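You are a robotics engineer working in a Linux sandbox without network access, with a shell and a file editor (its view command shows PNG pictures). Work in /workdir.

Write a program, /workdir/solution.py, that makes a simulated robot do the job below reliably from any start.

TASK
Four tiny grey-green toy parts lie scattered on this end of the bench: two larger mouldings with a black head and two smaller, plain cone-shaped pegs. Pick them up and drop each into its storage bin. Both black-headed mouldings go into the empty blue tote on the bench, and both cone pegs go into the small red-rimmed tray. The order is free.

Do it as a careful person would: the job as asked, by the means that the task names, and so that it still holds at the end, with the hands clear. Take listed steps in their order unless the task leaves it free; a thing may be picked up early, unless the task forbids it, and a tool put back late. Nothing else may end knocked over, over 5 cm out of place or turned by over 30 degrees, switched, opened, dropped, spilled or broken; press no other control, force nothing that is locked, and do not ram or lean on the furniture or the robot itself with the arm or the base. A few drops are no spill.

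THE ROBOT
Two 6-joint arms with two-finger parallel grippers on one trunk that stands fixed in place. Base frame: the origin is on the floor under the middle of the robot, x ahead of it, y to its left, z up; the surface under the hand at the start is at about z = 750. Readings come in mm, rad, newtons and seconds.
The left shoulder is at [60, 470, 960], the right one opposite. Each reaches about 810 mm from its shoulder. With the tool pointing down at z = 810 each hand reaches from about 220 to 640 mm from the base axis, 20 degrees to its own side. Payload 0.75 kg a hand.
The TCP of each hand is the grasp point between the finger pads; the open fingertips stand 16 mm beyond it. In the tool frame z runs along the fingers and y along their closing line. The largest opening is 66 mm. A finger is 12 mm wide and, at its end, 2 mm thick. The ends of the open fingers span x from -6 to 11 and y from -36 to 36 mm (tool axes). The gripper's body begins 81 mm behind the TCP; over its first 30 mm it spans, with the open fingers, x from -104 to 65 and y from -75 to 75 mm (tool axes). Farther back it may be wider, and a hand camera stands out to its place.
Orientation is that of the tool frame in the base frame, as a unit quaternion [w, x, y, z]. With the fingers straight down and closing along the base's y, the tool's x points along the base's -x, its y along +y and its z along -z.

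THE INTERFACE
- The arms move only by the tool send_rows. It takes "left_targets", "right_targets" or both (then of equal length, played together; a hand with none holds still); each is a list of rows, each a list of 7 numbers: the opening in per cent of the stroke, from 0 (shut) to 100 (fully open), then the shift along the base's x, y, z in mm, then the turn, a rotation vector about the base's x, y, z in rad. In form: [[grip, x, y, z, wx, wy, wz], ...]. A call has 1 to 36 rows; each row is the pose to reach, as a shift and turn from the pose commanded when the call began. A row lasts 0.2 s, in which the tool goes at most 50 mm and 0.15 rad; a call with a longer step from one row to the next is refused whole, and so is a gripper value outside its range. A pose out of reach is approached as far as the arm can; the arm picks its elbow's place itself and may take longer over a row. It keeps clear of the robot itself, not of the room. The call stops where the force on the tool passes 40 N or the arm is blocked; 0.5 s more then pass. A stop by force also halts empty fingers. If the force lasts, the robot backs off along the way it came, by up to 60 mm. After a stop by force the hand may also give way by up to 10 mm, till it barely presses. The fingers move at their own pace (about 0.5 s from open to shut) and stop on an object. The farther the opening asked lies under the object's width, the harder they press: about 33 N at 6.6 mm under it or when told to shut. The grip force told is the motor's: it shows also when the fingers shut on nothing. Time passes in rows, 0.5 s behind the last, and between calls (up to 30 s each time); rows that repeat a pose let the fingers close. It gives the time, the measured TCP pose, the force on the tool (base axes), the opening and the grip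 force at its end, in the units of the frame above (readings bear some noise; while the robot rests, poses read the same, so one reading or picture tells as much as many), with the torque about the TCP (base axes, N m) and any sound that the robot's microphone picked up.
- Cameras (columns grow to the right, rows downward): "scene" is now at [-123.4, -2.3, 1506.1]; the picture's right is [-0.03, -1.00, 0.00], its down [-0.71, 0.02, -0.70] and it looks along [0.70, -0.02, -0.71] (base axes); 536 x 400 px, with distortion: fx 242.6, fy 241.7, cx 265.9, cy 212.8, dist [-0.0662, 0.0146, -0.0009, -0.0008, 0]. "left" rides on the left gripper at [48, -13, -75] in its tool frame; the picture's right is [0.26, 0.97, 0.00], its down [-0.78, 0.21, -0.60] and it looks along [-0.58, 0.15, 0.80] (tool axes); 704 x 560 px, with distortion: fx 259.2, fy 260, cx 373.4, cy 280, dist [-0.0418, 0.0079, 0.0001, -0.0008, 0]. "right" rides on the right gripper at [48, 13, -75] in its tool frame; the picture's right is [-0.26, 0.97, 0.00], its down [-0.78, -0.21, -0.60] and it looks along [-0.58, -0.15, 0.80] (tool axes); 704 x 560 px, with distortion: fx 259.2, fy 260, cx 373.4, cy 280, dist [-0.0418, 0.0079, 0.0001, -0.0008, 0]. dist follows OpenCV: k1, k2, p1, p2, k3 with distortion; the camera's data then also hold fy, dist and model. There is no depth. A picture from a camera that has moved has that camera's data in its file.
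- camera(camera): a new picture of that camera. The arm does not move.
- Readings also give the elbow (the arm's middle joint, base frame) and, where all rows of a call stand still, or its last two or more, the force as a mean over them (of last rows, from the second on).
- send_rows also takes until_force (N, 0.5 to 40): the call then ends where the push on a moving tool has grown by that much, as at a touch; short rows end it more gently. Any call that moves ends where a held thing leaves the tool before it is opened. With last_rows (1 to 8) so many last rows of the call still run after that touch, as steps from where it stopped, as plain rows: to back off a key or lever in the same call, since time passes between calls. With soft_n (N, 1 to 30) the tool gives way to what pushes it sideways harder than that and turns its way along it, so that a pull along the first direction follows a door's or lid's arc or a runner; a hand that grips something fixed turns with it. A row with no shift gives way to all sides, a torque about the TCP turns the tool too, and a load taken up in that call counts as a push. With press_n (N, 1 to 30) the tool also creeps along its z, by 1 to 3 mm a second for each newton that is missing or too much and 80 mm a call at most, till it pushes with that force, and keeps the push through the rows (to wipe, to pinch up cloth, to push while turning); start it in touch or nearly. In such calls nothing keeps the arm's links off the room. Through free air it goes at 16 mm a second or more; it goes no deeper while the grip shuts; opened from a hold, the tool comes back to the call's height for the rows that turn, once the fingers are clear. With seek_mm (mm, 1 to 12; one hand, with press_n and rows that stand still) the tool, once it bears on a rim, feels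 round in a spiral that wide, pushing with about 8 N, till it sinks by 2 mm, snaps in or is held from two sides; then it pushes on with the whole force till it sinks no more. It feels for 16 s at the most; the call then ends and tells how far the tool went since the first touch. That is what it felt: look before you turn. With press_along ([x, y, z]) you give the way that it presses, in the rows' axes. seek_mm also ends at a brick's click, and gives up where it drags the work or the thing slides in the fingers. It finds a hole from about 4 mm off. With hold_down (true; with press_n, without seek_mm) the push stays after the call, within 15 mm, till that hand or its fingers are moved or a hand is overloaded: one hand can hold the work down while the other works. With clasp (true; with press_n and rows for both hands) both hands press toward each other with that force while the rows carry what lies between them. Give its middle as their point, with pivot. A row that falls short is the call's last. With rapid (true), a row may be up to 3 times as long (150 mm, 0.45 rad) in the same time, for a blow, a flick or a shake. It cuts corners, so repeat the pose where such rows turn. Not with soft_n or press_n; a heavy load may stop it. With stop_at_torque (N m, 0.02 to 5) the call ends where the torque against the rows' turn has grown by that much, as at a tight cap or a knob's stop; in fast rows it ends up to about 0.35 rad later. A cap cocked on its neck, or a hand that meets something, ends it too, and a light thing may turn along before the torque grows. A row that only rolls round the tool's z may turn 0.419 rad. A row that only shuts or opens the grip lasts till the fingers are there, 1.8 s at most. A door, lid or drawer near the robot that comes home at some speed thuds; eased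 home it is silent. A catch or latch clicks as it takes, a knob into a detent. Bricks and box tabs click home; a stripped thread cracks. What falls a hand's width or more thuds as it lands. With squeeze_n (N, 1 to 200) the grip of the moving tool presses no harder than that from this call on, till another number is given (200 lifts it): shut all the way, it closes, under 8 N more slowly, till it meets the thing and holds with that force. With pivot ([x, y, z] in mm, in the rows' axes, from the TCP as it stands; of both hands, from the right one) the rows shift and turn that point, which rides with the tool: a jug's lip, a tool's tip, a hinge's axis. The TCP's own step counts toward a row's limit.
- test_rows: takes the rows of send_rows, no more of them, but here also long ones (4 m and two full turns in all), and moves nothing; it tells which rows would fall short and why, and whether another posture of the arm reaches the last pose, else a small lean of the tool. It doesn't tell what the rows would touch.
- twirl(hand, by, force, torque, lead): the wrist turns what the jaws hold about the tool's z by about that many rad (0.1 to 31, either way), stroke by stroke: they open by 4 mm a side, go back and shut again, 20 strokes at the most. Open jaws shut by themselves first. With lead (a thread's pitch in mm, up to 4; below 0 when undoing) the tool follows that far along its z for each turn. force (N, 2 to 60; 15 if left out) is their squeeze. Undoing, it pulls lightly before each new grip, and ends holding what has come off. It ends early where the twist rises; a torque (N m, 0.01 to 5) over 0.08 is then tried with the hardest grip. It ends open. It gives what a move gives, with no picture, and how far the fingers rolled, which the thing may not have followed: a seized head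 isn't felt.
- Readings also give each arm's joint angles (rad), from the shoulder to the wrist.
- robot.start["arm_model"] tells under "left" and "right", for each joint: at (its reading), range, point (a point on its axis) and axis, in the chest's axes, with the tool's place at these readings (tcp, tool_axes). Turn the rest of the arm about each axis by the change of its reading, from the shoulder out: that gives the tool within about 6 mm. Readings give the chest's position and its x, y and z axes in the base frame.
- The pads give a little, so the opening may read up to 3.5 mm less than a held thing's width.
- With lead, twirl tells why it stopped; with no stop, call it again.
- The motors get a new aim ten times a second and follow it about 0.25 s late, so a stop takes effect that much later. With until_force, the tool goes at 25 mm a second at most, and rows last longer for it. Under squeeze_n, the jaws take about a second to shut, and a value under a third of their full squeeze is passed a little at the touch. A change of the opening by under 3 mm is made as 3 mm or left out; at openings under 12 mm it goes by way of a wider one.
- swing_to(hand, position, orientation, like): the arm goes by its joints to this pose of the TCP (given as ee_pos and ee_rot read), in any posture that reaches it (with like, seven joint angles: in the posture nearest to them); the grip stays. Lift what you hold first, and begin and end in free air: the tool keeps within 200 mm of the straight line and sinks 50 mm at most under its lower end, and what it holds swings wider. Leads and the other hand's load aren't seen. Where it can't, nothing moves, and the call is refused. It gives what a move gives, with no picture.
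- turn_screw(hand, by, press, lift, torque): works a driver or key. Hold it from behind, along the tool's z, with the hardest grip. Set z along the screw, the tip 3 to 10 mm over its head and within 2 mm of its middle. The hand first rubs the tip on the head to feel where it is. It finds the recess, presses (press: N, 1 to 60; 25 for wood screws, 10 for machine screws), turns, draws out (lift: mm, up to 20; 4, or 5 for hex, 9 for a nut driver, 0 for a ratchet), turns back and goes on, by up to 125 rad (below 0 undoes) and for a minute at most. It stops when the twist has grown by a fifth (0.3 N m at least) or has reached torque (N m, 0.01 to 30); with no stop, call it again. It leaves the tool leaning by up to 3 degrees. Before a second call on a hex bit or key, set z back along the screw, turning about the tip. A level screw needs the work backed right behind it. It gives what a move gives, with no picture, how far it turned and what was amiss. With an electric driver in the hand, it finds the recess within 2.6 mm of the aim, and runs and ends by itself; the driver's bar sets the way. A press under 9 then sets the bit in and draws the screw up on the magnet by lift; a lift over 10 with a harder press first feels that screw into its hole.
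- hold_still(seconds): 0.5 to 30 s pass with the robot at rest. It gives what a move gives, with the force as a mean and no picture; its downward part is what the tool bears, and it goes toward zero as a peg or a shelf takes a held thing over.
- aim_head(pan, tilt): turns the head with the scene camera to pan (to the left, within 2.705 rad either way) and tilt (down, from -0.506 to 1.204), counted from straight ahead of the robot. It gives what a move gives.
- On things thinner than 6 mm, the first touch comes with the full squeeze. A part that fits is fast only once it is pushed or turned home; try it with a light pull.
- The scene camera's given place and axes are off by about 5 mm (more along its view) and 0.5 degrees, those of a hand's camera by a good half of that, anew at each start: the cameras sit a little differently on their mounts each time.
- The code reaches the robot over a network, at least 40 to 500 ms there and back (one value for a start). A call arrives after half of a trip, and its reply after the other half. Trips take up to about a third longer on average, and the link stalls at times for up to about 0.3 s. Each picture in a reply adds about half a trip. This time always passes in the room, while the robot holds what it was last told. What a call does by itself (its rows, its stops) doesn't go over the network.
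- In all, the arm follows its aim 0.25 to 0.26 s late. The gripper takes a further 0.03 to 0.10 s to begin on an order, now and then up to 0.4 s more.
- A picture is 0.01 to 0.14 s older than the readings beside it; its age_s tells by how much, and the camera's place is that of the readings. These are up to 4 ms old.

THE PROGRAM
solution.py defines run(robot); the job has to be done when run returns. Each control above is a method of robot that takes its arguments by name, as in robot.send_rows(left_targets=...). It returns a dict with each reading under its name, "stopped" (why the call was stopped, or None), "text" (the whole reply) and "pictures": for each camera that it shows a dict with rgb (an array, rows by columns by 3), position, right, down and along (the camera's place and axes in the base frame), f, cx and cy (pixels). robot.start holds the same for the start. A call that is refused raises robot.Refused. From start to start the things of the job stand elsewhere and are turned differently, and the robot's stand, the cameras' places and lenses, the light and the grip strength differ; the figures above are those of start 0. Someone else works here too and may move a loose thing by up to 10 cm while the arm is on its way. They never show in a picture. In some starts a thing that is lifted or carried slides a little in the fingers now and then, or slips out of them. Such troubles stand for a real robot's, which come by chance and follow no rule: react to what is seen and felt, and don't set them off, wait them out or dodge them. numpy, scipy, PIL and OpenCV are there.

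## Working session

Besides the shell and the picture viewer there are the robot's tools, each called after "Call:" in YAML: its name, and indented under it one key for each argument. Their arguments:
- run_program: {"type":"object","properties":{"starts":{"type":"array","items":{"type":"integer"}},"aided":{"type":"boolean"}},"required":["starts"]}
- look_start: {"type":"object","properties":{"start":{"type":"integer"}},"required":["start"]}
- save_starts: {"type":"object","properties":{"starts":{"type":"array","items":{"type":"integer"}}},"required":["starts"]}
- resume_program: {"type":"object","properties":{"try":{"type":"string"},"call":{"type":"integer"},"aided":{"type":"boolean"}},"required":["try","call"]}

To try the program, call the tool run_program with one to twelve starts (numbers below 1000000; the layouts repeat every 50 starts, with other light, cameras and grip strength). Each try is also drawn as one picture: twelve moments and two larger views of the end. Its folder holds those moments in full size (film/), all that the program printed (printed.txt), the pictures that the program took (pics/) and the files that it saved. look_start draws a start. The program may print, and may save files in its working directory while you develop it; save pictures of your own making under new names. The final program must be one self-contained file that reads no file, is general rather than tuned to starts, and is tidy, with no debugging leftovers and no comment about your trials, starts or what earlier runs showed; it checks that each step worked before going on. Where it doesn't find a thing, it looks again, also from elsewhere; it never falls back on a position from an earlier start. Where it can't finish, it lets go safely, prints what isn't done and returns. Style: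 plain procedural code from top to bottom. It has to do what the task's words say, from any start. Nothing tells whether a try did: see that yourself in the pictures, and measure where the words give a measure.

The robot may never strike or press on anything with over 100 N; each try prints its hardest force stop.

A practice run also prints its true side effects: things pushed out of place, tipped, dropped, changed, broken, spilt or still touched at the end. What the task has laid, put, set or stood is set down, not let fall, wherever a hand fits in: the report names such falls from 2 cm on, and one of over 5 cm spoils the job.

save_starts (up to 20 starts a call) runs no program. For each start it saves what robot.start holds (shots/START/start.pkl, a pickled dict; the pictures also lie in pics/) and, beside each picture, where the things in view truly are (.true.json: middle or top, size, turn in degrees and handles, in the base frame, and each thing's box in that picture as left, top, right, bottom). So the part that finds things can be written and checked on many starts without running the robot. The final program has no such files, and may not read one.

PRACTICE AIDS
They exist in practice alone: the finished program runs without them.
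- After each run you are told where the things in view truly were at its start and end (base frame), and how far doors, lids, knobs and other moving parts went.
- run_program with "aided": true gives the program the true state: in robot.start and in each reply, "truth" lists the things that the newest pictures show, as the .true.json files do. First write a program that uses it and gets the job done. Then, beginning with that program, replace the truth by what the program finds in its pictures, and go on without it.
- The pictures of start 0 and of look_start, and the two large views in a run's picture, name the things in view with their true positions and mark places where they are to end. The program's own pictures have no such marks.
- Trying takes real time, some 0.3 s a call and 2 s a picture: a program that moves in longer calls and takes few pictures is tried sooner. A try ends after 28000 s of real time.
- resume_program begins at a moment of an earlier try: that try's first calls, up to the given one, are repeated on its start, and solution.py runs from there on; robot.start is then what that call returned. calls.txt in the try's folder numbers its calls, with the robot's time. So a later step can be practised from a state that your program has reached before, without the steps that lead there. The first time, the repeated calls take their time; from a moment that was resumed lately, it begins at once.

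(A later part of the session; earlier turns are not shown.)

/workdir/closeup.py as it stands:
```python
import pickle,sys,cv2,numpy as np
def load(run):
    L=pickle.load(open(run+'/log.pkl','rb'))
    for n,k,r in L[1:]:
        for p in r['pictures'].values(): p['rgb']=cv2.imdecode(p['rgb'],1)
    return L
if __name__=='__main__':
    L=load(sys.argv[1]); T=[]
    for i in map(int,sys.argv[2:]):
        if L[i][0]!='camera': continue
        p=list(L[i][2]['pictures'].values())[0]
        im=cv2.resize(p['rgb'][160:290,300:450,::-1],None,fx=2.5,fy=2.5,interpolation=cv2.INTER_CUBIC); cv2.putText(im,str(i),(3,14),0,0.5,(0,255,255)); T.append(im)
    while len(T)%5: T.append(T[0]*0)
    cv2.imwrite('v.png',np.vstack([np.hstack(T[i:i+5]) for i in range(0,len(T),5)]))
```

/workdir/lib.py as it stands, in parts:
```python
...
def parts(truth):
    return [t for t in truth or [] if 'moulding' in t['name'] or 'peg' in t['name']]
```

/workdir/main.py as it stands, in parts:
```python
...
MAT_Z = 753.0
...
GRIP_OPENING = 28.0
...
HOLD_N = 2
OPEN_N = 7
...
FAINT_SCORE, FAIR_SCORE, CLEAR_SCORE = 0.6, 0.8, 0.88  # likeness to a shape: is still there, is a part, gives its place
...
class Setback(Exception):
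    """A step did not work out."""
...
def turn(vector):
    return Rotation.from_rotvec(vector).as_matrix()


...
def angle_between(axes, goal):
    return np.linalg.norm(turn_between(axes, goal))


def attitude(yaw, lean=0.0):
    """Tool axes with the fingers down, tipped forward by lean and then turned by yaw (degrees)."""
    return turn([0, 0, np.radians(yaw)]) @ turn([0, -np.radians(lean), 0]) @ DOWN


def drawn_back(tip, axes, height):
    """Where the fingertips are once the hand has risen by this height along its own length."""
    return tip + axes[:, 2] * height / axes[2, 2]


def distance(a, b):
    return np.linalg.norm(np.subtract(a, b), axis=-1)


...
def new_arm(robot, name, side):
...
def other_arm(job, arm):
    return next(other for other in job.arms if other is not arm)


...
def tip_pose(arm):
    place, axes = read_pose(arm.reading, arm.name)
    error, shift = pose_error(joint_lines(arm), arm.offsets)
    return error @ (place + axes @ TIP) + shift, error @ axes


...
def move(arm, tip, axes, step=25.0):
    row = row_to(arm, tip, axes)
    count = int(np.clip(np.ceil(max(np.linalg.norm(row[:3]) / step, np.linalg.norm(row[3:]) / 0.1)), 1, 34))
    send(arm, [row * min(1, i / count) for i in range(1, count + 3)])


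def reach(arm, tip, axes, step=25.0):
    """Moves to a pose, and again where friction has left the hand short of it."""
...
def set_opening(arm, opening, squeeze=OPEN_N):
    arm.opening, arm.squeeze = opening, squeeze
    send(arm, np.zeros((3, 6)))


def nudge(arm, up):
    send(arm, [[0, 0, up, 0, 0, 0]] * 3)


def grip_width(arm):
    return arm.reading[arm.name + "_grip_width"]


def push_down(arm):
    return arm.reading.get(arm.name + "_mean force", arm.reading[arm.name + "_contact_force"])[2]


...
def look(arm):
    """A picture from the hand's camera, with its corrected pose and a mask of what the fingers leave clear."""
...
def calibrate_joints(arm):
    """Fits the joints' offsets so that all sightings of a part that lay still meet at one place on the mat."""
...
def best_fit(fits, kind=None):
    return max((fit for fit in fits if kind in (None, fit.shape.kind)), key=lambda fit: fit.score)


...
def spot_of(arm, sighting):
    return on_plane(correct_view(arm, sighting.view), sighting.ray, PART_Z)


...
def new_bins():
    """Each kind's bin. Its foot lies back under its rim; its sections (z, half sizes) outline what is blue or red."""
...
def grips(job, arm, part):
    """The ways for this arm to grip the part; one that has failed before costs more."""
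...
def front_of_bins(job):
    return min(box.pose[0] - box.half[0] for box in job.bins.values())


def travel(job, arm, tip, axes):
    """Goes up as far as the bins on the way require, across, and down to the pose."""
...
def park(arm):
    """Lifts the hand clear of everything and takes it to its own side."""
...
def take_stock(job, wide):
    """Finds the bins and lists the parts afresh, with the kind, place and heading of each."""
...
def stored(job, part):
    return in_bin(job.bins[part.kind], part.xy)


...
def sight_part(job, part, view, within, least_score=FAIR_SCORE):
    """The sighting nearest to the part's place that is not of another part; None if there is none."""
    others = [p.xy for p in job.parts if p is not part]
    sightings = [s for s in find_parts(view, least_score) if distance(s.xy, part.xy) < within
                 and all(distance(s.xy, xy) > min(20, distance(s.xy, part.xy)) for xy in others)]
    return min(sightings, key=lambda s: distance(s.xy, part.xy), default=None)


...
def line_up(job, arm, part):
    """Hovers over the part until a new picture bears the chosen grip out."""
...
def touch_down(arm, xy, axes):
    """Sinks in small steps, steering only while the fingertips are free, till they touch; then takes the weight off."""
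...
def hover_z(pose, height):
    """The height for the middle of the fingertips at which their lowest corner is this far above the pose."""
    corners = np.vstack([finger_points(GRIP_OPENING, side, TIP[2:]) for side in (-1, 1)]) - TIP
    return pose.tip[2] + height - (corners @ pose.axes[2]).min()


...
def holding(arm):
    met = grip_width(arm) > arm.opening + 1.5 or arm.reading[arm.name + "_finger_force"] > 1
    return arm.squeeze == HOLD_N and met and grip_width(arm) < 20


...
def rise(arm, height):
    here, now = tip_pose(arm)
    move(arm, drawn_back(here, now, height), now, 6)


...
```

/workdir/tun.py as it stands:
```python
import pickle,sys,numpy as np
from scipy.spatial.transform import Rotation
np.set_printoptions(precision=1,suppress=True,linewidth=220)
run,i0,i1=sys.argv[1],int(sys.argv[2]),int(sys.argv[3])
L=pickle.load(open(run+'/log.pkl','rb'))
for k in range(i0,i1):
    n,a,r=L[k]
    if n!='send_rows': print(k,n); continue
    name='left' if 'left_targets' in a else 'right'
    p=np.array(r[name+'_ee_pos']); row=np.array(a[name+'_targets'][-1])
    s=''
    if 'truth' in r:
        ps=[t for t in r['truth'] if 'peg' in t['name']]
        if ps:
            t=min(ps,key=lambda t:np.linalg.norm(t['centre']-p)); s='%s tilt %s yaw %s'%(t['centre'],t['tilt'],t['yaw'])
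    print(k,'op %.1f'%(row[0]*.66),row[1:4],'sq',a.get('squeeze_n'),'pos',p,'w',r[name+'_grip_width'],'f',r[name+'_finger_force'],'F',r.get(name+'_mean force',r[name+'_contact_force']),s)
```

```bash
cd /workdir && python3 - <<'EOF'
from closeup import *
T=[]
for run,ids in (('runs/026_start82',(46,53)),('runs/026_start135',(46,54))):
    L=load(run)
    for i in ids:
        while L[i][0]!='camera' or 'left' not in L[i][2]['pictures']: i-=1
        p=L[i][2]['pictures']['left']; im=cv2.resize(p['rgb'][80:330,220:520,::-1],None,fx=2,fy=2,interpolation=cv2.INTER_CUBIC); cv2.putText(im,run[9:]+' %d'%i,(3,18),0,0.7,(0,255,255),2); T.append(im)
cv2.imwrite('v.png',np.vstack([np.hstack(T[:2]),np.hstack(T[2:])]))
L=pickle.load(open('runs/026_start135/log.pkl','rb'))
for i in (47,48): print({k:v for k,v in L[i][2].items() if k.startswith('left') or k in('clock','stopped')})
EOF
cat runs/026_start135/calls.txt | sed -n 45,52p | cut -c1-300; ls runs/026_start82 runs/026_start82/film
```

```text
{'stopped': None, 'clock': 75.4, 'left_ee_pos': [263.8, 263.5, 769.0], 'left_ee_rot': [-0.031, 0.16, 0.987, -0.006], 'left_contact_force': [3.9, -2.6, 1.1], 'left_mean force': [0.82, -0.68, 1.21], 'left_torque': [-0.08, 0.02, 0.12], 'left_grip_width': 11.5, 'left_finger_force': 0.0, 'left_joint angles': [0.763, 0.309, 0.0, 2.306, 0.082, 0.572, 0.37], 'left_elbow': [167.1, 368.1, 1228.0], "left joints allow a turn about the tool's z of": [3.316, -2.618]}
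{'stopped': 'stopped in row 1 (left hand): the force on the tool passed its limit at 40 N (the readings are from after the stop); the commanded pose is now the measured one', 'clock': 76.3, 'left_ee_pos': [262.7, 260.9, 769.1], 'left_ee_rot': [-0.028, 0.161, 0.987, -0.009], 'left_contact_force': [0.2, 0.2, -0.4], 'left_torque': [-0.26, -0.26, 0.1], 'left_grip_width': 11.2, 'left_finger_force': 0.1, 'left_joint angles': [0.768, 0.307, 0.0, 2.307, 0.089, 0.565, 0.368], 'left_elbow': [166.1, 367.0, 1228.0], "left joints allow a turn about the tool's z of": [3.316, -2.618]}
45 72.8 s send_rows
46 73.0 s camera
47 75.4 s send_rows
48 76.3 s send_rows
49 77.8 s send_rows
50 78.9 s test_rows
51 80.8 s send_rows
52 84.3 s send_rows
runs/026_start82:
calls.txt
film
film.png
log.pkl
pics
printed.txt
solution.py
trace.txt

runs/026_start82/film:
00_0s.png
01_18s.png
02_44s.png
03_74s.png
04_93s.png
05_113s.png
06_136s.png
07_170s.png
08_206s.png
09_277s.png
10_335s.png
11_388s.png
```

View /workdir/v.png

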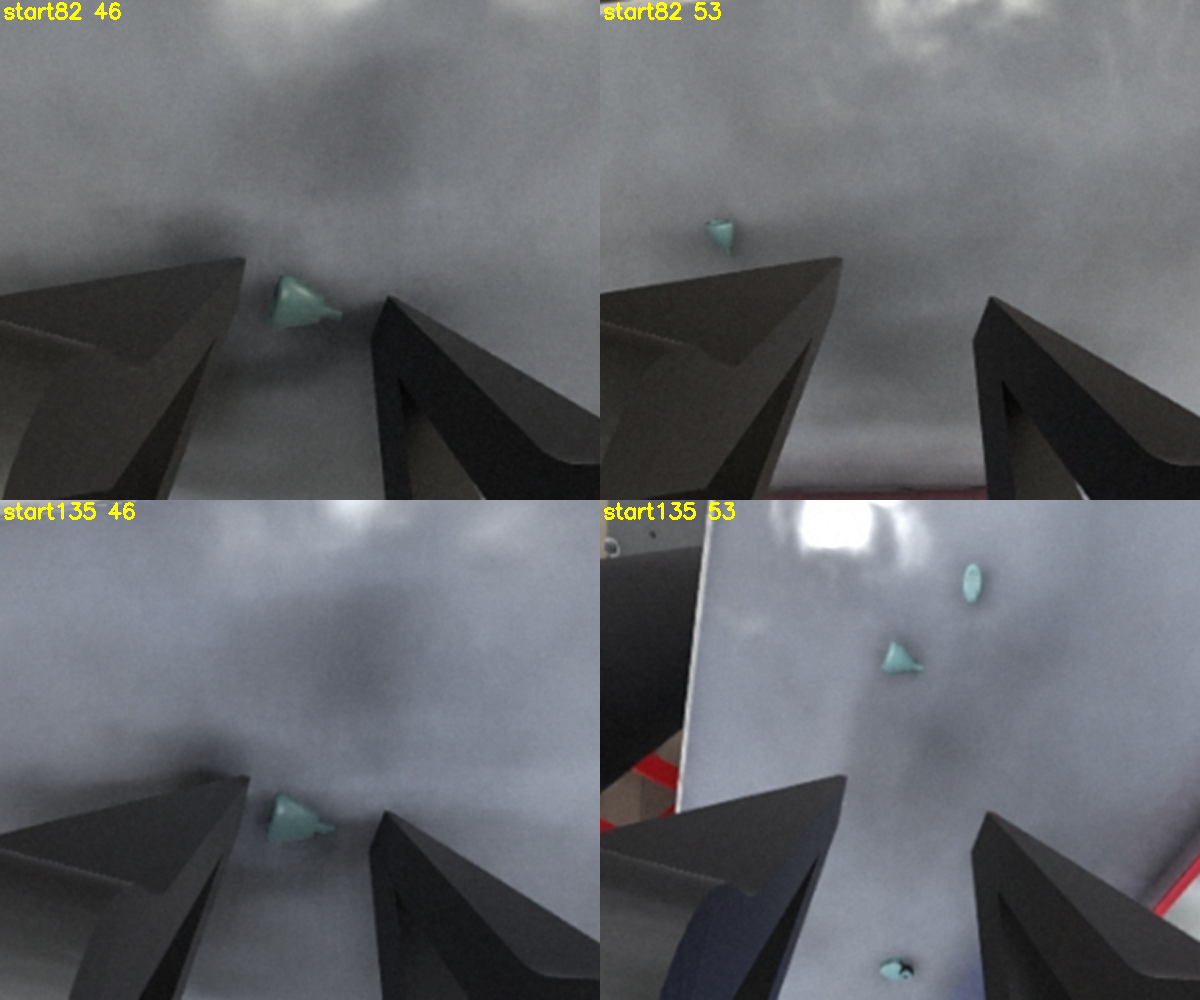

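```bash
cd /workdir && cat > exp14.py <<'EOF'

import json, time
N = 55
def dbg(*a): pass
def draw(rng):
    return dict(dip=rng.uniform(-1, 10), across=rng.uniform(-2.5, 3.5), along=rng.uniform(-2, 2), twist=rng.uniform(-5, 5), lean=0, sq=2, over=1.8)
def closing(arm, rec, state, width):
    set_opening(arm, width - rec["over"], HOLD_N); rec["stalls"] = 0
    for _ in range(5):
        if grip_width(arm) > width + 1.5:
            nudge(arm, 1.5); rec["stalls"] += 1
def approach(arm, xy, axes, rec):
    touch_down(arm, xy, axes)
def run(robot):
    job = SimpleNamespace(robot=robot, arms=[new_arm(robot, "left", 1), new_arm(robot, "right", -1)],
                          head=SimpleNamespace(robot=robot, name="scene", cast=(0, 0)), bins=new_bins(), parts=[])
    out = open("res.jsonl", "w")
    take_stock(job, False)
    rng = np.random.default_rng(int(job.parts[0].xy[0] * 100))
    arm = job.arms[0]; park(other_arm(job, arm))
    globals()["follow_bins"] = lambda *a: None
    part = max([p for p in job.parts if p.kind == "peg"], key=lambda p: p.xy[1])
    home = np.array([front_of_bins(job) - 110, part.xy[1] + 10])
    def truth():
        p = tip_pose(arm)[0]
        ts = [t for t in arm.reading["truth"] if "peg" in t["name"] and t["centre"] not in fixed]
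        return min(ts, key=lambda t: distance(t["centre"], p)) if ts else dict(centre=[0, 0, 0], tilt=-1, yaw=0)
    def state():
        t = truth(); tip, axes = tip_pose(arm)
        return dict(c=t["centre"], tilt=t["tilt"], yaw=t["yaw"], w=grip_width(arm), f=arm.reading["left_finger_force"], fz=float(push_down(arm)),
                    tip=tip.round(2).tolist(), rv=Rotation.from_matrix(axes).as_rotvec().round(4).tolist(), t=arm.reading["clock"])
    fixed = []; fresh = True; see = True; n = 0; errs = 0; shift = np.zeros(2)
    while n < N and errs < 12 and arm.reading["clock"] < 1700:
        part.failed_axes = []
        try:
            if fresh:
                arm.opening, arm.squeeze = GRIP_OPENING, OPEN_N
                grip, sighting = line_up(job, arm, part); part.kind = "peg"
                track = [sighting]; arm.tracks.append(track); aim = grip.tip[:2] - part.xy
                for height, within in ((60, 12), (32, 7)):
                    move(arm, drawn_back(np.r_[part.xy + aim, hover_z(grip, 9)], grip.axes, height - 9), grip.axes, 12)
                    s = sight_part(job, part, look(arm), within, FAINT_SCORE)
                    if s is None: raise Setback("unseen")
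                    track.append(s); calibrate_joints(arm); part.xy, part.fits = spot_of(arm, s), s.fits
                move(arm, np.r_[part.xy + aim, hover_z(grip, 15)], grip.axes, 12)
                fresh = False; see = True
            if see:
                for k in range(4):
                    s = sight_part(job, part, look(arm), 25, FAIR_SCORE)
                    if s is None: raise Setback("unseen")
                    part.xy, part.fits = s.xy, s.fits
                    grip = grips(job, arm, part)[0]; tip, axes = tip_pose(arm)
                    if distance(grip.tip[:2], tip[:2]) < 6 and angle_between(axes, grip.axes) < 0.25 and tip[2] < 775: break
                    if angle_between(axes, grip.axes) > 0.6: reach(arm, np.r_[grip.tip[:2], 795], grip.axes); move(arm, np.r_[grip.tip[:2], 783], grip.axes)
                    else: move(arm, np.r_[grip.tip[:2], 779], grip.axes)
                    move(arm, np.r_[grip.tip[:2], hover_z(grip, 13)], grip.axes, 12)
                fixed = []; me = truth(); fixed = [t["centre"] for t in arm.reading["truth"] if "peg" in t["name"] and t["centre"] != me["centre"]]
                shift = part.xy - me["centre"][:2]; heading = best_fit(part.fits, "peg").heading
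                if me["tilt"] > 150 or me["tilt"] < 30:
                    way = grip.axes[:2, 1] / np.linalg.norm(grip.axes[:2, 1])
                    move(arm, np.r_[part.xy, 761], grip.axes, 6); move(arm, np.r_[part.xy, 761], grip.axes, 6)
                    move(arm, np.r_[part.xy + 22 * way * np.sign(way @ (home - part.xy) + .01), 761], grip.axes, 8)
                    reach(arm, np.r_[truth()["centre"][:2] + shift, 780], grip.axes); part.xy = truth()["centre"][:2] + shift
                    errs += 0.3; continue
                hand = np.degrees(np.arctan2(grip.axes[1, 1], grip.axes[0, 1])) - 90; first = True
            me = truth(); xy = me["centre"][:2] + shift
            heading += (me["yaw"] + 90 - heading + 90) % 180 - 90
            hand += (heading - 90 - hand + 90) % 180 - 90
            rec = draw(rng); rec.update(n=n, cond="R", heading=heading, first=first); first = False
            axes = turn(turn([0, 0, np.radians(heading)]) @ [0, np.radians(rec["dip"]), 0]) @ attitude(hand + rec["twist"], rec["lean"])
            flat = attitude(hand)
            aim = xy - (flat @ [rec["across"], rec["along"], 0])[:2] - flat[:2, 0] * 7 * np.sin(np.radians(rec["lean"])); rec["aim"] = [*xy, MAT_Z]
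            if not see:
                move(arm, np.r_[aim, tip_pose(arm)[0][2] + 9], axes, 12); move(arm, np.r_[aim, tip_pose(arm)[0][2] - 1], axes, 12)
            globals()["HOLD_N"] = rec["sq"]
            approach(arm, aim, axes, rec); rec["touch"] = rec["before"] = state()
            try:
                closing(arm, rec, state, 13.1); rec["shut"] = state()
                rise(arm, 18); rec["risen"] = state()
                if holding(arm):
                    move(arm, np.r_[tip_pose(arm)[0][:2], rec["shut"]["tip"][2]], axes, 12); rec["low"] = state()
            except Setback as e:
                rec["lost"] = str(e)[:70]; rec.setdefault("shut", state())
            set_opening(arm, GRIP_OPENING); rec["open"] = state()
            print(json.dumps(rec), file=out); out.flush(); n += 1
            t = truth(); part.xy = t["centre"][:2] + shift; tip = tip_pose(arm)[0]
            if t["centre"][2] < 752 or distance(part.xy, tip[:2]) > 25: raise Setback("away")
            see = distance(part.xy, tip[:2]) > 7 or not 75 < t["tilt"] < 86 or abs((t["yaw"] + 90 - heading + 90) % 180 - 90) > 15 or n % 12 == 0 or tip[2] > 764
            if see:
                move(arm, np.r_[tip[:2], 776], axes, 12); move(arm, np.r_[part.xy, 768], axes, 12)
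        except (Setback, robot.Refused, IndexError) as e:
            errs += 1; fresh = True; globals()["HOLD_N"] = 2
            set_opening(arm, GRIP_OPENING); t = truth()
            travel(job, arm, np.r_[home + [40, -40], 930], attitude(0))
            if t["centre"][2] < 752 or distance(t["centre"][:2], home) > 90 or str(e) != "away":
                take_stock(job, False); park(other_arm(job, arm))
                mine = [p for p in job.parts if p.kind == "peg" and not stored(job, p) and grips(job, arm, p)]
                print("restock", n, str(e)[:50], len(mine))
                if not mine: return
                part = min(mine, key=lambda p: grips(job, arm, p)[0].cost + distance(p.xy, home) / 50); fixed = []
EOF
cat main.py exp14.py > solution.py; python3 -m py_compile solution.py
```

```text
(no output)
```

Call:
run_program:
  starts: [82,135,117,66,129,126,120,72]
  aided: true

```text
start 82: the program ran to its end; ended at 1743 s after 1370 calls; force stops 1, the hardest at 40 N; side effects: none; picture: runs/027_start82/film.png
truly, at the start (base frame, mm): black-headed moulding middle [286.0, 34.0, 757.0], turned 21.0 degrees; empty blue tote middle [526.0, -79.0, 786.0], turned -90.0 degrees; black-headed moulding middle [295.0, -61.0, 757.0], turned -91.0 degrees; cone peg middle [323.0, 180.0, 755.0], turned -90.0 degrees; small red tray middle [501.0, 212.0, 763.0], turned -90.0 degrees; cone peg middle [308.0, 254.0, 755.0], turned -20.0 degrees; red stop button of the right fume booth middle [458.0, 548.0, 985.0], slid to -0.0 (shut 0.0, open 4.0); green start button of the right fume booth middle [458.0, 554.0, 898.0], slid to -0.0 (shut 0.0, open 4.0); fan speed knob of the right fume booth middle [455.0, 548.0, 820.0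], turned to 0.0 degrees (shut 0.0, open 120.0)
truly, at the end (base frame, mm): empty blue tote middle [526.0, -79.0, 786.0], turned -90.0 degrees; black-headed moulding middle [295.0, -61.0, 757.0], turned -91.0 degrees; cone peg middle [448.0, 261.0, 755.0], turned 33.0 degrees; small red tray middle [522.0, 215.0, 763.0], turned -99.0 degrees; cone peg middle [416.0, 337.0, 755.0], turned 144.0 degrees; steel paint mask with 4 windows middle [425.0, 710.0, 759.0], turned -90.0 degrees
truly, parts that move: red stop button of the right fume booth slides from 0 (shut) to 4 (open) mm: -0 at the start, -0 to -0 on the way, -0 at the end; green start button of the right fume booth slides from 0 (shut) to 4 (open) mm: -0 at the start, -0 to -0 on the way, -0 at the end; fan speed knob of the right fume booth turns from 0 (shut) to 120 (open) degrees: 0 at the start, 0 to 0 on the way, 0 at the end
restock 6 away 2
restock 34 away 2
restock 40 away 2
restock 45 away 2

start 135: the program ran to its end; ended at 1075 s after 783 calls; force stops 0; side effects: none; picture: runs/027_start135/film.png
truly, at the start (base frame, mm): black-headed moulding middle [319.0, 43.0, 757.0], turned 20.0 degrees; empty blue tote middle [476.0, -79.0, 786.0], turned -90.0 degrees; black-headed moulding middle [295.0, -102.0, 757.0], turned 121.0 degrees; cone peg middle [273.0, 180.0, 755.0], turned -90.0 degrees; small red tray middle [451.0, 212.0, 763.0], turned -90.0 degrees; cone peg middle [258.0, 254.0, 755.0], turned -20.0 degrees; red stop button of the right fume booth middle [408.0, 548.0, 985.0], slid to -0.0 (shut 0.0, open 4.0); green start button of the right fume booth middle [408.0, 554.0, 898.0], slid to -0.0 (shut 0.0, open 4.0)
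truly, at the end (base frame, mm): black-headed moulding middle [319.0, 43.0, 757.0], turned 20.0 degrees; empty blue tote middle [476.0, -79.0, 786.0], turned -90.0 degrees; black-headed moulding middle [295.0, -102.0, 757.0], turned 121.0 degrees; cone peg middle [283.0, 199.0, 760.0], turned -70.0 degrees; small red tray middle [451.0, 212.0, 763.0], turned -90.0 degrees; fan speed knob of the right fume booth middle [405.0, 548.0, 820.0], turned to 0.0 degrees (shut 0.0, open 120.0)
truly, parts that move: red stop button of the right fume booth slides from 0 (shut) to 4 (open) mm: -0 at the start, -0 to -0 on the way, -0 at the end; green start button of the right fume booth slides from 0 (shut) to 4 (open) mm: -0 at the start, -0 to -0 on the way, -0 at the end; fan speed knob of the right fume booth turns from 0 (shut) to 120 (open) degrees: 0 at the start, 0 to 0 on the way, 0 at the end
restock 7 away 2

start 117: the program ran to its end; ended at 839 s after 660 calls; force stops 0; side effects: none; picture: runs/027_start117/film.png
truly, at the start (base frame, mm): black-headed moulding middle [323.0, 93.0, 757.0], turned 58.0 degrees; empty blue tote middle [526.0, -29.0, 786.0], turned -90.0 degrees; black-headed moulding middle [379.0, -1.0, 757.0], turned -8.0 degrees; cone peg middle [323.0, 230.0, 755.0], turned -90.0 degrees; small red tray middle [501.0, 263.0, 763.0], turned -90.0 degrees; cone peg middle [308.0, 304.0, 755.0], turned -20.0 degrees; red stop button of the right fume booth middle [458.0, 598.0, 985.0], slid to -0.0 (shut 0.0, open 4.0); green start button of the right fume booth middle [458.0, 604.0, 898.0], slid to -0.0 (shut 0.0, open 4.0); fan speed knob of the right fume booth middle [455.0, 598.0, 820.0], turned to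 0.0 degrees (shut 0.0, open 120.0); steel paint mask with 4 windows middle [425.0, 760.0, 759.0], turned -90.0 degrees
truly, at the end (base frame, mm): black-headed moulding middle [323.0, 93.0, 757.0], turned 58.0 degrees; empty blue tote middle [526.0, -29.0, 786.0], turned -90.0 degrees; black-headed moulding middle [379.0, -1.0, 757.0], turned -8.0 degrees; cone peg middle [323.0, 230.0, 755.0], turned -90.0 degrees; small red tray middle [501.0, 263.0, 763.0], turned -90.0 degrees; cone peg middle [315.0, 344.0, 760.0], turned -105.0 degrees; fan speed knob of the right fume booth middle [455.0, 598.0, 820.0], turned to 0.0 degrees (shut 0.0, open 120.0); red stop button of the right fume booth middle [458.0, 598.0, 985.0], slid to -0.0 (shut 0.0, open 4.0); steel paint mask with 4 windows middle [425.0, 760.0, 759.0], turned -90.0 degrees
truly, parts that move: red stop button of the right fume booth slides from 0 (shut) to 4 (open) mm: -0 at the start, -0 to -0 on the way, -0 at the end; green start button of the right fume booth slides from 0 (shut) to 4 (open) mm: -0 at the start, -0 to -0 on the way, -0 at the end; fan speed knob of the right fume booth turns from 0 (shut) to 120 (open) degrees: 0 at the start, 0 to 0 on the way, 0 at the end

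start 66: the program ran to its end; ended at 774 s after 635 calls; force stops 0; side effects: none; picture: runs/027_start66/film.png
truly, at the start (base frame, mm): black-headed moulding middle [402.0, 84.0, 757.0], turned 43.0 degrees; empty blue tote middle [576.0, -79.0, 786.0], turned -90.0 degrees; black-headed moulding middle [354.0, -66.0, 757.0], turned 45.0 degrees; cone peg middle [373.0, 180.0, 755.0], turned -90.0 degrees; small red tray middle [551.0, 212.0, 763.0], turned -90.0 degrees; cone peg middle [358.0, 254.0, 755.0], turned -20.0 degrees; red stop button of the right fume booth middle [508.0, 548.0, 985.0], slid to -0.0 (shut 0.0, open 4.0); green start button of the right fume booth middle [508.0, 554.0, 898.0], slid to -0.0 (shut 0.0, open 4.0); fan speed knob of the right fume booth middle [505.0, 548.0, 820.0], turned to 0.0 degrees (shut 0.0, open 120.0)
truly, at the end (base frame, mm): black-headed moulding middle [402.0, 84.0, 757.0], turned 43.0 degrees; empty blue tote middle [576.0, -79.0, 786.0], turned -90.0 degrees; black-headed moulding middle [354.0, -66.0, 757.0], turned 45.0 degrees; cone peg middle [373.0, 180.0, 755.0], turned -90.0 degrees; small red tray middle [551.0, 212.0, 763.0], turned -90.0 degrees; cone peg middle [402.0, 250.0, 760.0], turned 154.0 degrees; fan speed knob of the right fume booth middle [505.0, 548.0, 820.0], turned to 0.0 degrees (shut 0.0, open 120.0)
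truly, parts that move: red stop button of the right fume booth slides from 0 (shut) to 4 (open) mm: -0 at the start, -0 to -0 on the way, -0 at the end; green start button of the right fume booth slides from 0 (shut) to 4 (open) mm: -0 at the start, -0 to -0 on the way, -0 at the end; fan speed knob of the right fume booth turns from 0 (shut) to 120 (open) degrees: 0 at the start, 0 to 0 on the way, 0 at the end

start 129: the program ran to its end; ended at 642 s after 572 calls; force stops 0; side effects: none; picture: runs/027_start129/film.png
truly, at the start (base frame, mm): black-headed moulding middle [362.0, -94.0, 757.0], turned 139.0 degrees; empty blue tote middle [526.0, -79.0, 786.0], turned -90.0 degrees; black-headed moulding middle [266.0, -99.0, 757.0], turned -10.0 degrees; cone peg middle [323.0, 180.0, 755.0], turned -90.0 degrees; small red tray middle [501.0, 212.0, 763.0], turned -90.0 degrees; cone peg middle [308.0, 254.0, 755.0], turned -20.0 degrees; red stop button of the right fume booth middle [458.0, 548.0, 985.0], slid to -0.0 (shut 0.0, open 4.0); green start button of the right fume booth middle [458.0, 554.0, 898.0], slid to -0.0 (shut 0.0, open 4.0); fan speed knob of the right fume booth middle [455.0, 548.0, 820.0], turned to 0.0 degrees (shut 0.0, open 120.0)
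truly, at the end (base frame, mm): black-headed moulding middle [362.0, -94.0, 757.0], turned 139.0 degrees; empty blue tote middle [526.0, -79.0, 786.0], turned -90.0 degrees; black-headed moulding middle [266.0, -99.0, 757.0], turned -10.0 degrees; cone peg middle [323.0, 180.0, 755.0], turned -90.0 degrees; small red tray middle [501.0, 212.0, 763.0], turned -90.0 degrees; cone peg middle [314.0, 262.0, 760.0], turned -14.0 degrees; fan speed knob of the right fume booth middle [455.0, 548.0, 820.0], turned to 0.0 degrees (shut 0.0, open 120.0); red stop button of the right fume booth middle [458.0, 548.0, 985.0], slid to -0.0 (shut 0.0, open 4.0)
truly, parts that move: red stop button of the right fume booth slides from 0 (shut) to 4 (open) mm: -0 at the start, -0 to -0 on the way, -0 at the end; green start button of the right fume booth slides from 0 (shut) to 4 (open) mm: -0 at the start, -0 to -0 on the way, -0 at the end; fan speed knob of the right fume booth turns from 0 (shut) to 120 (open) degrees: 0 at the start, 0 to 0 on the way, 0 at the end

start 126: the program ran to its end; ended at 1701 s after 1196 calls; force stops 1, the hardest at 40 N; side effects: none; picture: runs/027_start126/film.png
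truly, at the start (base frame, mm): black-headed moulding middle [413.0, -69.0, 757.0], turned 119.0 degrees; empty blue tote middle [576.0, -79.0, 786.0], turned -90.0 degrees; black-headed moulding middle [327.0, -77.0, 757.0], turned 118.0 degrees; cone peg middle [373.0, 180.0, 755.0], turned -90.0 degrees; small red tray middle [551.0, 212.0, 763.0], turned -90.0 degrees; cone peg middle [358.0, 254.0, 755.0], turned -20.0 degrees; red stop button of the right fume booth middle [508.0, 548.0, 985.0], slid to -0.0 (shut 0.0, open 4.0)
truly, at the end (base frame, mm): black-headed moulding middle [413.0, -69.0, 757.0], turned 119.0 degrees; empty blue tote middle [576.0, -79.0, 786.0], turned -90.0 degrees; black-headed moulding middle [327.0, -77.0, 757.0], turned 118.0 degrees; cone peg middle [371.0, 200.0, 755.0], turned 123.0 degrees; small red tray middle [551.0, 212.0, 763.0], turned -90.0 degrees; green start button of the right fume booth middle [508.0, 554.0, 898.0], slid to -0.0 (shut 0.0, open 4.0); fan speed knob of the right fume booth middle [505.0, 548.0, 820.0], turned to 0.0 degrees (shut 0.0, open 120.0)
truly, parts that move: red stop button of the right fume booth slides from 0 (shut) to 4 (open) mm: -0 at the start, -0 to -0 on the way, -0 at the end; green start button of the right fume booth slides from 0 (shut) to 4 (open) mm: -0 at the start, -0 to -0 on the way, -0 at the end; fan speed knob of the right fume booth turns from 0 (shut) to 120 (open) degrees: 0 at the start, 0 to 0 on the way, 0 at the end
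restock 15 away 2

start 120: the program ran to its end; ended at 1712 s after 1288 calls; force stops 0; side effects: red tray was pushed out of place; picture: runs/027_start120/film.png
truly, at the start (base frame, mm): black-headed moulding middle [347.0, -126.0, 757.0], turned 95.0 degrees; empty blue tote middle [476.0, -79.0, 786.0], turned -90.0 degrees; black-headed moulding middle [296.0, 16.0, 757.0], turned 113.0 degrees; cone peg middle [273.0, 180.0, 755.0], turned -90.0 degrees; small red tray middle [451.0, 212.0, 763.0], turned -90.0 degrees; cone peg middle [258.0, 254.0, 755.0], turned -20.0 degrees; red stop button of the right fume booth middle [408.0, 548.0, 985.0], slid to -0.0 (shut 0.0, open 4.0); green start button of the right fume booth middle [408.0, 554.0, 898.0], slid to -0.0 (shut 0.0, open 4.0); fan speed knob of the right fume booth middle [405.0, 548.0, 820.0], turned to 0.0 degrees (shut 0.0, open 120.0)
truly, at the end (base frame, mm): black-headed moulding middle [347.0, -126.0, 757.0], turned 95.0 degrees; empty blue tote middle [476.0, -79.0, 786.0], turned -90.0 degrees; black-headed moulding middle [296.0, 16.0, 757.0], turned 113.0 degrees; cone peg middle [299.0, 191.0, 755.0], turned -108.0 degrees; small red tray middle [475.0, 265.0, 763.0], turned -78.0 degrees; fan speed knob of the right fume booth middle [405.0, 548.0, 820.0], turned to 0.0 degrees (shut 0.0, open 120.0)
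truly, parts that move: red stop button of the right fume booth slides from 0 (shut) to 4 (open) mm: -0 at the start, -0 to -0 on the way, -0 at the end; green start button of the right fume booth slides from 0 (shut) to 4 (open) mm: -0 at the start, -0 to -0 on the way, -0 at the end; fan speed knob of the right fume booth turns from 0 (shut) to 120 (open) degrees: 0 at the start, 0 to 0 on the way, 0 at the end
restock 35 list index out of range 2

start 72: the program ran to its end; ended at 970 s after 723 calls; force stops 0; side effects: none; picture: runs/027_start72/film.png
truly, at the start (base frame, mm): black-headed moulding middle [343.0, 135.0, 757.0], turned -127.0 degrees; empty blue tote middle [476.0, -29.0, 786.0], turned -90.0 degrees; black-headed moulding middle [335.0, 14.0, 757.0], turned -174.0 degrees; cone peg middle [273.0, 230.0, 755.0], turned -90.0 degrees; small red tray middle [451.0, 262.0, 763.0], turned -90.0 degrees; cone peg middle [258.0, 304.0, 755.0], turned -20.0 degrees; red stop button of the right fume booth middle [408.0, 598.0, 985.0], slid to -0.0 (shut 0.0, open 4.0); green start button of the right fume booth middle [408.0, 604.0, 898.0], slid to -0.0 (shut 0.0, open 4.0); fan speed knob of the right fume booth middle [405.0, 598.0, 820.0], turned to 0.0 degrees (shut 0.0, open 120.0); steel paint mask with 4 windows middle [375.0, 760.0, 759.0], turned -90.0 degrees
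truly, at the end (base frame, mm): black-headed moulding middle [343.0, 135.0, 757.0], turned -127.0 degrees; empty blue tote middle [476.0, -29.0, 786.0], turned -90.0 degrees; black-headed moulding middle [335.0, 14.0, 757.0], turned -174.0 degrees; cone peg middle [300.0, 220.0, 760.0], turned 104.0 degrees; small red tray middle [451.0, 262.0, 763.0], turned -90.0 degrees; cone peg middle [298.0, 176.0, 755.0], turned -166.0 degrees; fan speed knob of the right fume booth middle [405.0, 598.0, 820.0], turned to 0.0 degrees (shut 0.0, open 120.0); green start button of the right fume booth middle [408.0, 604.0, 898.0], slid to -0.0 (shut 0.0, open 4.0)
truly, parts that move: red stop button of the right fume booth slides from 0 (shut) to 4 (open) mm: -0 at the start, -0 to -0 on the way, -0 at the end; green start button of the right fume booth slides from 0 (shut) to 4 (open) mm: -0 at the start, -0 to -0 on the way, -0 at the end; fan speed knob of the right fume booth turns from 0 (shut) to 120 (open) degrees: 0 at the start, 0 to 0 on the way, 0 at the end
restock 9 away 2
```

```bash
cd /workdir && cat > res2.py <<'EOF'
from res import *
for r in R:
    r['end']='ok' if r.get('low',{}).get('f',0)>0.8 else 'lost' if r['shut']['f']>0.8 else '-'
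    r['far']=np.linalg.norm(np.subtract(r['open']['c'],r['before']['c']))
    if r['open']['c'][2]<752 and r['far']<40: r['o']='tunnel'
print(len(R),collections.Counter(r['run'] for r in R))
key=sys.argv[1][1:] if sys.argv[1].startswith('-') and len(sys.argv[1])>2 else 'tdip'
C=collections.defaultdict(collections.Counter)
for r in R: C[int(np.floor(r[key]/1.5))*1.5 if key=='tdip' else str(r[key])][r['o']+'/'+r['end']]+=1
for k in sorted(C): print(k,sum(C[k].values()),dict(sorted(C[k].items())))
for r in sorted(R,key=lambda r:r['tdip']):
    if r['far']>18 or r['o'] in('tunnel','jump') or 'lost' in r or '-a' in sys.argv:
        print(r['run'],r['n'],r['cond'],'%-10s %-4s rel %s tw %3.0f dip %.1f st %d fz %4.1f slide %.1f w %.1f f %.1f tilt %s d %.0f far %.0f'%(r['o'],r['end'],r['rel'][:2],r['twist'],r['tdip'],r['stalls'],r['shut']['fz'],np.linalg.norm(np.subtract(r['shut']['tip'],r['before']['tip'])),r['shut']['w'],r['shut']['f'],[r[k]['tilt'] for k in ('shut','risen','carried','low','open') if k in r],r['d'],r['far']),r.get('lost','')[14:70])
EOF
python3 res2.py runs/027*
```

```text
179 Counter({'027_start82': 45, '027_start120': 42, '027_start126': 35, '027_start135': 15, '027_start72': 15, '027_start117': 14, '027_start66': 7, '027_start129': 6})
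-1.5 13 {'held/lost': 1, 'other/-': 1, 'overturned/ok': 7, 'upright/-': 4}
0.0 27 {'held/ok': 6, 'jump/-': 1, 'other/-': 4, 'overturned/ok': 9, 'upright/-': 7}
1.5 31 {'held/lost': 1, 'held/ok': 9, 'jump/-': 1, 'other/-': 6, 'overturned/ok': 12, 'upright/-': 2}
3.0 24 {'held/lost': 3, 'held/ok': 17, 'other/-': 3, 'overturned/ok': 1}
4.5 16 {'held/ok': 14, 'other/-': 1, 'overturned/ok': 1}
6.0 30 {'held/lost': 3, 'held/ok': 22, 'other/-': 5}
7.5 19 {'held/lost': 9, 'held/ok': 6, 'other/-': 3, 'overturned/ok': 1}
9.0 19 {'held/lost': 8, 'held/ok': 2, 'other/-': 9}
027_start135 6 R overturned ok   rel [ 3.9 -1.4] tw   4 dip -0.7 st 0 fz  0.1 slide 1.2 w 13.1 f 3.3 tilt [100, 101, 99, 82] d 3 far 146 
027_start82 1 R overturned ok   rel [-1.3 -1.1] tw  -2 dip -0.6 st 0 fz  3.2 slide 3.7 w 12.9 f 3.9 tilt [117, 118, 118, 82] d 4 far 43 
027_start82 39 R jump       -    rel [ 2.2 -2.3] tw   3 dip 0.4 st 0 fz  1.2 slide 1.5 w 12.2 f 0.0 tilt [78, 78, 78] d 38 far 38 
027_start135 4 R held       ok   rel [2.9 0.7] tw   3 dip 0.5 st 0 fz -0.8 slide 1.7 w 13.1 f 4.1 tilt [84, 84, 85, 82] d 2 far 28 
027_start72 8 R overturned ok   rel [-2.8 -2.2] tw  -4 dip 0.7 st 0 fz -0.5 slide 0.5 w 13.7 f 2.8 tilt [103, 102, 104, 82] d 5 far 118 
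027_start120 1 R overturned ok   rel [-0.2 -1.6] tw  -2 dip 0.7 st 0 fz -3.0 slide 0.6 w 13.2 f 2.6 tilt [113, 114, 112, 82] d 3 far 78 
027_start126 34 R other      -    rel [-1.4  0.6] tw   2 dip 1.5 st 0 fz  0.5 slide 0.4 w 10.8 f 0.0 tilt [82, 82, 82] d 27 far 27 
027_start82 44 R jump       -    rel [-3.  -2.2] tw  -4 dip 1.6 st 0 fz  1.1 slide 0.5 w 12.2 f 0.1 tilt [82, 82, 82] d 48 far 48 
027_start82 5 R overturned ok   rel [-4.4  0.1] tw  -2 dip 1.6 st 0 fz -0.2 slide 1.1 w 12.9 f 4.1 tilt [110, 110, 110, 82] d 3 far 29 
027_start120 32 R other      -    rel [ 0.7 -0.3] tw   2 dip 2.0 st 0 fz -0.7 slide 0.7 w 11.0 f 0.1 tilt [180, 180, 180] d 20 far 20 
027_start117 3 R other      -    rel [-1.   0.5] tw  -5 dip 2.7 st 0 fz  0.8 slide 1.6 w 10.4 f 0.1 tilt [180, 180, 180] d 29 far 29 Traceback (most recent call last):
  File "/workdir/res2.py", line 13, in <module>
    print(r['run'],r['n'],r['cond'],'%-10s %-4s rel %s tw %3.0f dip %.1f st %d fz %4.1f slide %.1f w %.1f f %.1f tilt %s d %.0f far %.0f'%(r['o'],r['end'],r['rel'][:2],r['twist'],r['tdip'],r['stalls'],r['shut']['fz'],np.linalg.norm(np.subtract(r['shut']['tip'],r['before']['tip'])),r['shut']['w'],r['shut']['f'],[r[k]['tilt'] for k in ('shut','risen','carried','low','open') if k in r],r['d'],r['far']),r.get('lost','')[14:70])
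                                                                                                                                                                                             ~^^^^^^^^^^
KeyError: 'stalls'
```

```bash
cd /workdir && sed -i "s/r\['stalls'\],r\['shut'\]\['fz'\],np/r.get('stalls',-1),r['shut']['fz'],np/" res2.py && python3 res2.py runs/027* | tail -n +20 | cut -c1-220; python3 tun.py runs/026_start100 90 101; python3 tun.py runs/026_start111 82 93
```

```text
027_start117 3 R other      -    rel [-1.   0.5] tw  -5 dip 2.7 st 0 fz  0.8 slide 1.6 w 10.4 f 0.1 tilt [180, 180, 180] d 29 far 29 
027_start82 33 R other      -    rel [ 4.4 -6. ] tw  -4 dip 3.0 st -1 fz  1.4 slide 8.2 w 10.3 f 0.1 tilt [4, 3] d 24 far 32  3 (left hand): the force on the tool passed its limit a
027_start129 3 R held       ok   rel [ 1.3 -1.2] tw  -4 dip 3.7 st 0 fz  0.3 slide 0.6 w 13.0 f 4.0 tilt [85, 85, 85, 82] d 2 far 24 
027_start120 6 R held       ok   rel [-2.7  0.7] tw  -2 dip 3.8 st 0 fz -0.4 slide 0.9 w 13.1 f 3.3 tilt [82, 82, 83, 82] d 1 far 21 
027_start126 6 R other      -    rel [-0.1 -0.2] tw  -3 dip 3.8 st -1 fz -0.3 slide 2.9 w 11.2 f 0.0 tilt [82, 82] d 4 far 4  3 (left hand): the held thing left the tool; the comman
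027_start82 8 R held       lost rel [ 0.5 -1.5] tw  -3 dip 3.8 st 0 fz  0.7 slide 0.8 w 12.9 f 3.0 tilt [84, 83, 82] d 2 far 3  3 (left hand): the held thing left the tool; the comman
027_start117 1 R held       ok   rel [1.5 1.5] tw   1 dip 4.1 st 0 fz  0.3 slide 0.6 w 13.0 f 3.6 tilt [85, 85, 84, 82] d 2 far 20 
027_start82 35 R held       ok   rel [ 1.7 -0.6] tw   2 dip 4.8 st 0 fz -1.0 slide 0.1 w 13.3 f 1.5 tilt [83, 84, 85, 82] d 1 far 22 
027_start117 4 R held       ok   rel [-2.3  0.2] tw  -2 dip 4.9 st 0 fz  0.2 slide 0.6 w 13.2 f 2.7 tilt [84, 83, 86, 82] d 2 far 33 
027_start126 1 R held       ok   rel [-1.8  0.7] tw   1 dip 5.4 st 0 fz  0.0 slide 0.6 w 13.0 f 3.3 tilt [83, 83, 83, 82] d 1 far 37 
027_start72 1 R held       ok   rel [-3.7 -1.8] tw   2 dip 5.5 st 0 fz -3.5 slide 0.6 w 13.3 f 3.2 tilt [73, 73, 72, 82] d 4 far 18 
027_start120 15 R held       ok   rel [1.  1.2] tw   2 dip 6.3 st 0 fz -0.5 slide 0.8 w 13.4 f 1.8 tilt [74, 73, 75, 82] d 3 far 19 
027_start117 10 R held       lost rel [-2.5 -0.9] tw  -3 dip 6.3 st 0 fz -0.8 slide 0.3 w 12.8 f 4.1 tilt [81, 82] d 1 far 6  5 (left hand): the held thing left the tool; the comman
027_start120 30 R held       lost rel [ 0.1 -1.4] tw  -2 dip 6.5 st 0 fz  0.5 slide 1.0 w 13.1 f 3.7 tilt [78, 82] d 3 far 6  4 (left hand): the held thing left the tool; the comman
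027_start120 37 R held       ok   rel [-1.7  1. ] tw   4 dip 6.6 st 0 fz -0.2 slide 0.5 w 13.0 f 3.8 tilt [81, 81, 82, 82] d 2 far 34 
027_start126 14 R held       ok   rel [-2.1 -2.3] tw   5 dip 7.2 st 0 fz -0.6 slide 1.5 w 13.0 f 2.9 tilt [81, 81, 80, 82] d 3 far 29 
027_start135 8 R held       lost rel [-1.2  2.7] tw  -2 dip 7.3 st 0 fz  1.8 slide 0.4 w 13.1 f 4.0 tilt [82, 80, 82] d 3 far 1  3 (left hand): the held thing left the tool; the comman
027_start82 29 R held       lost rel [-4.1  1.6] tw   1 dip 8.0 st 0 fz  1.3 slide 0.5 w 12.9 f 3.5 tilt [82, 82] d 1 far 4  4 (left hand): the held thing left the tool; the comman
027_start120 2 R other      -    rel [-2.3 -0.3] tw  -5 dip 8.1 st -1 fz  1.8 slide 0.9 w 11.5 f 0.4 tilt [62, 82] d 2 far 11  3 (left hand): the held thing left the tool; the comman
027_start117 0 R held       lost rel [-0.2  1.9] tw  -4 dip 8.4 st 0 fz  2.5 slide 2.4 w 13.0 f 3.9 tilt [82, 82] d 1 far 8  6 (left hand): the held thing left the tool; the comman
027_start126 26 R held       lost rel [ 0.4 -0.6] tw   1 dip 8.5 st 0 fz  1.5 slide 0.8 w 13.2 f 2.4 tilt [82, 82] d 1 far 3  5 (left hand): the held thing left the tool; the comman
027_start82 30 R held       lost rel [4.4 0.9] tw  -1 dip 8.9 st 0 fz  0.8 slide 0.8 w 12.9 f 4.3 tilt [80, 82] d 1 far 3  4 (left hand): the held thing left the tool; the comman
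027_start120 7 R held       lost rel [0.1 0.5] tw   2 dip 9.1 st 0 fz -0.4 slide 1.3 w 13.0 f 4.5 tilt [82, 82] d 1 far 6  4 (left hand): the held thing left the tool; the comman
027_start135 3 R held       lost rel [-4.5  1.9] tw   1 dip 9.1 st 0 fz -0.3 slide 0.9 w 13.1 f 3.2 tilt [82, 82] d 2 far 3  4 (left hand): the held thing left the tool; the comman
027_start135 10 R other      -    rel [-2.4  6.3] tw  -2 dip 9.1 st -1 fz  1.8 slide 2.3 w 10.9 f 0.0 tilt [82, 81] d 4 far 1  3 (left hand): the held thing left the tool; the comman
027_start82 0 R other      -    rel [ 1.3 -2. ] tw  -4 dip 9.5 st 0 fz  0.9 slide 0.6 w 12.5 f 0.7 tilt [81, 82] d 2 far 27  6 (left hand): the held thing left the tool; the comman
027_start117 2 R other      -    rel [-3.8 -0.7] tw   2 dip 9.5 st -1 fz -0.4 slide 1.2 w 11.6 f 0.1 tilt [82, 82] d 3 far 9  3 (left hand): the held thing left the tool; the comman
027_start120 36 R held       lost rel [-3.7  1.2] tw  -1 dip 9.7 st 0 fz  2.7 slide 1.0 w 13.1 f 2.9 tilt [82, 82] d 2 far 3  4 (left hand): the held thing left the tool; the comman
027_start126 12 R other      -    rel [-1.1  1.3] tw   4 dip 9.9 st -1 fz -0.5 slide 1.3 w 12.4 f 0.2 tilt [82, 82] d 1 far 1  3 (left hand): the force on the tool passed its limit a
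027_start66 1 R other      -    rel [-4.3  1.8] tw   1 dip 10.0 st -1 fz  0.3 slide 2.5 w 14.3 f 0.1 tilt [81, 82] d 1 far 28  3 (left hand): the held thing left the tool; the comman
90 op 11.3 [0. 0. 0.] sq 2 pos [324.7 180.  771.9] w 13.1 f 2.4 F [-2.63, 2.76, 0.84] 
91 op 11.3 [ 1.9  0.9 17.9] sq 2 pos [321.7 184.  779.1] w 13.1 f 2.0 F [-0.88, 0.04, -8.88] 
92 test_rows
93 op 11.3 [ 6.2  1.5 50.7] sq 2 pos [329.  184.1 827.7] w 13.1 f 1.8 F [-1.39, 0.51, -8.91] 
94 op 11.3 [165.2  83.1  -4.4] sq 2 pos [394.3 210.6 840.5] w 15.2 f 0.1 F [5.9, -4.9, 1.8] 
95 op 11.3 [-68.5 -39.3  -6.7] sq 2 pos [326.8 174.3 826.3] w 11.2 f 0.1 F [11.46, -10.35, -4.81] 
96 op 11.3 [ -4.5   2.  -10.7] sq 2 pos [321.7 176.2 817.5] w 11.2 f 0.1 F [10.13, -9.2, -4.43] 
97 op 11.3 [  0.7   0.5 -16.1] sq 2 pos [322.9 172.7 813.8] w 11.2 f 0.0 F [3.08, -2.09, 5.05] 
98 op 11.3 [ -1.    3.8 -28.6] sq 2 pos [320.2 176.9 783.8] w 11.2 f 0.0 F [-3.36, 2.83, 4.57] 
99 op 11.3 [ 3.3  1.  -6.6] sq 2 pos [322.3 180.6 775.9] w 11.2 f 0.0 F [-8.06, 7.5, 4.84] 
100 op 28.0 [0. 0. 0.] sq 7 pos [322.6 179.9 776.1] w 28.2 f 0.0 F [-5.87, 5.15, 4.37] 
82 op 28.0 [0.  0.  1.5] sq 7 pos [325.8 176.7 771.5] w 28.0 f 0.0 F [-8.71, 9.08, 3.91] 
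83 op 28.0 [0.  0.  1.5] sq 7 pos [326.2 176.3 771.7] w 28.0 f 0.1 F [-8.77, 8.53, 2.46] 
84 op 28.0 [0.  0.  1.5] sq 7 pos [325.8 176.6 771.8] w 28.0 f 0.1 F [-4.67, 3.77, 0.18] 
85 camera
86 op 11.3 [0. 0. 0.] sq 2 pos [326.2 176.6 771.6] w 13.6 f 4.0 F [1.53, -1.42, 0.69] 
87 op 11.3 [ 2.   0.7 17.9] sq 2 pos [324.1 179.8 777.3] w 12.2 f 0.0 F [6.3, -5.8, -0.2] 
88 op 28.0 [0. 0. 0.] sq 7 pos [323.  180.4 777.4] w 28.0 f 0.0 F [-3.06, 2.83, -0.06] 
89 op 28.0 [ 15.8   2.8 126.6] sq 7 pos [338.6 183.4 892.3] w 28.0 f 0.1 F [-0.99, 0.12, -8.19] 
90 op 28.0 [-6.5 -8.2 12.9] sq 7 pos [334.4 176.1 905.6] w 28.0 f 0.2 F [0.53, -0.43, -7.77] 
91 op 66.0 [-58.9 156.1  63.7] sq 7 pos [278.2 325.7 982.2] w 66.1 f 0.1 F [9.94, -7.22, 0.81] 
92 op 66.0 [-4.4 -0.1 -8.4] sq 7 pos [272.3 326.8 974.4] w 66.1 f 0.0 F [9.9, -7.12, 3.17] 
```

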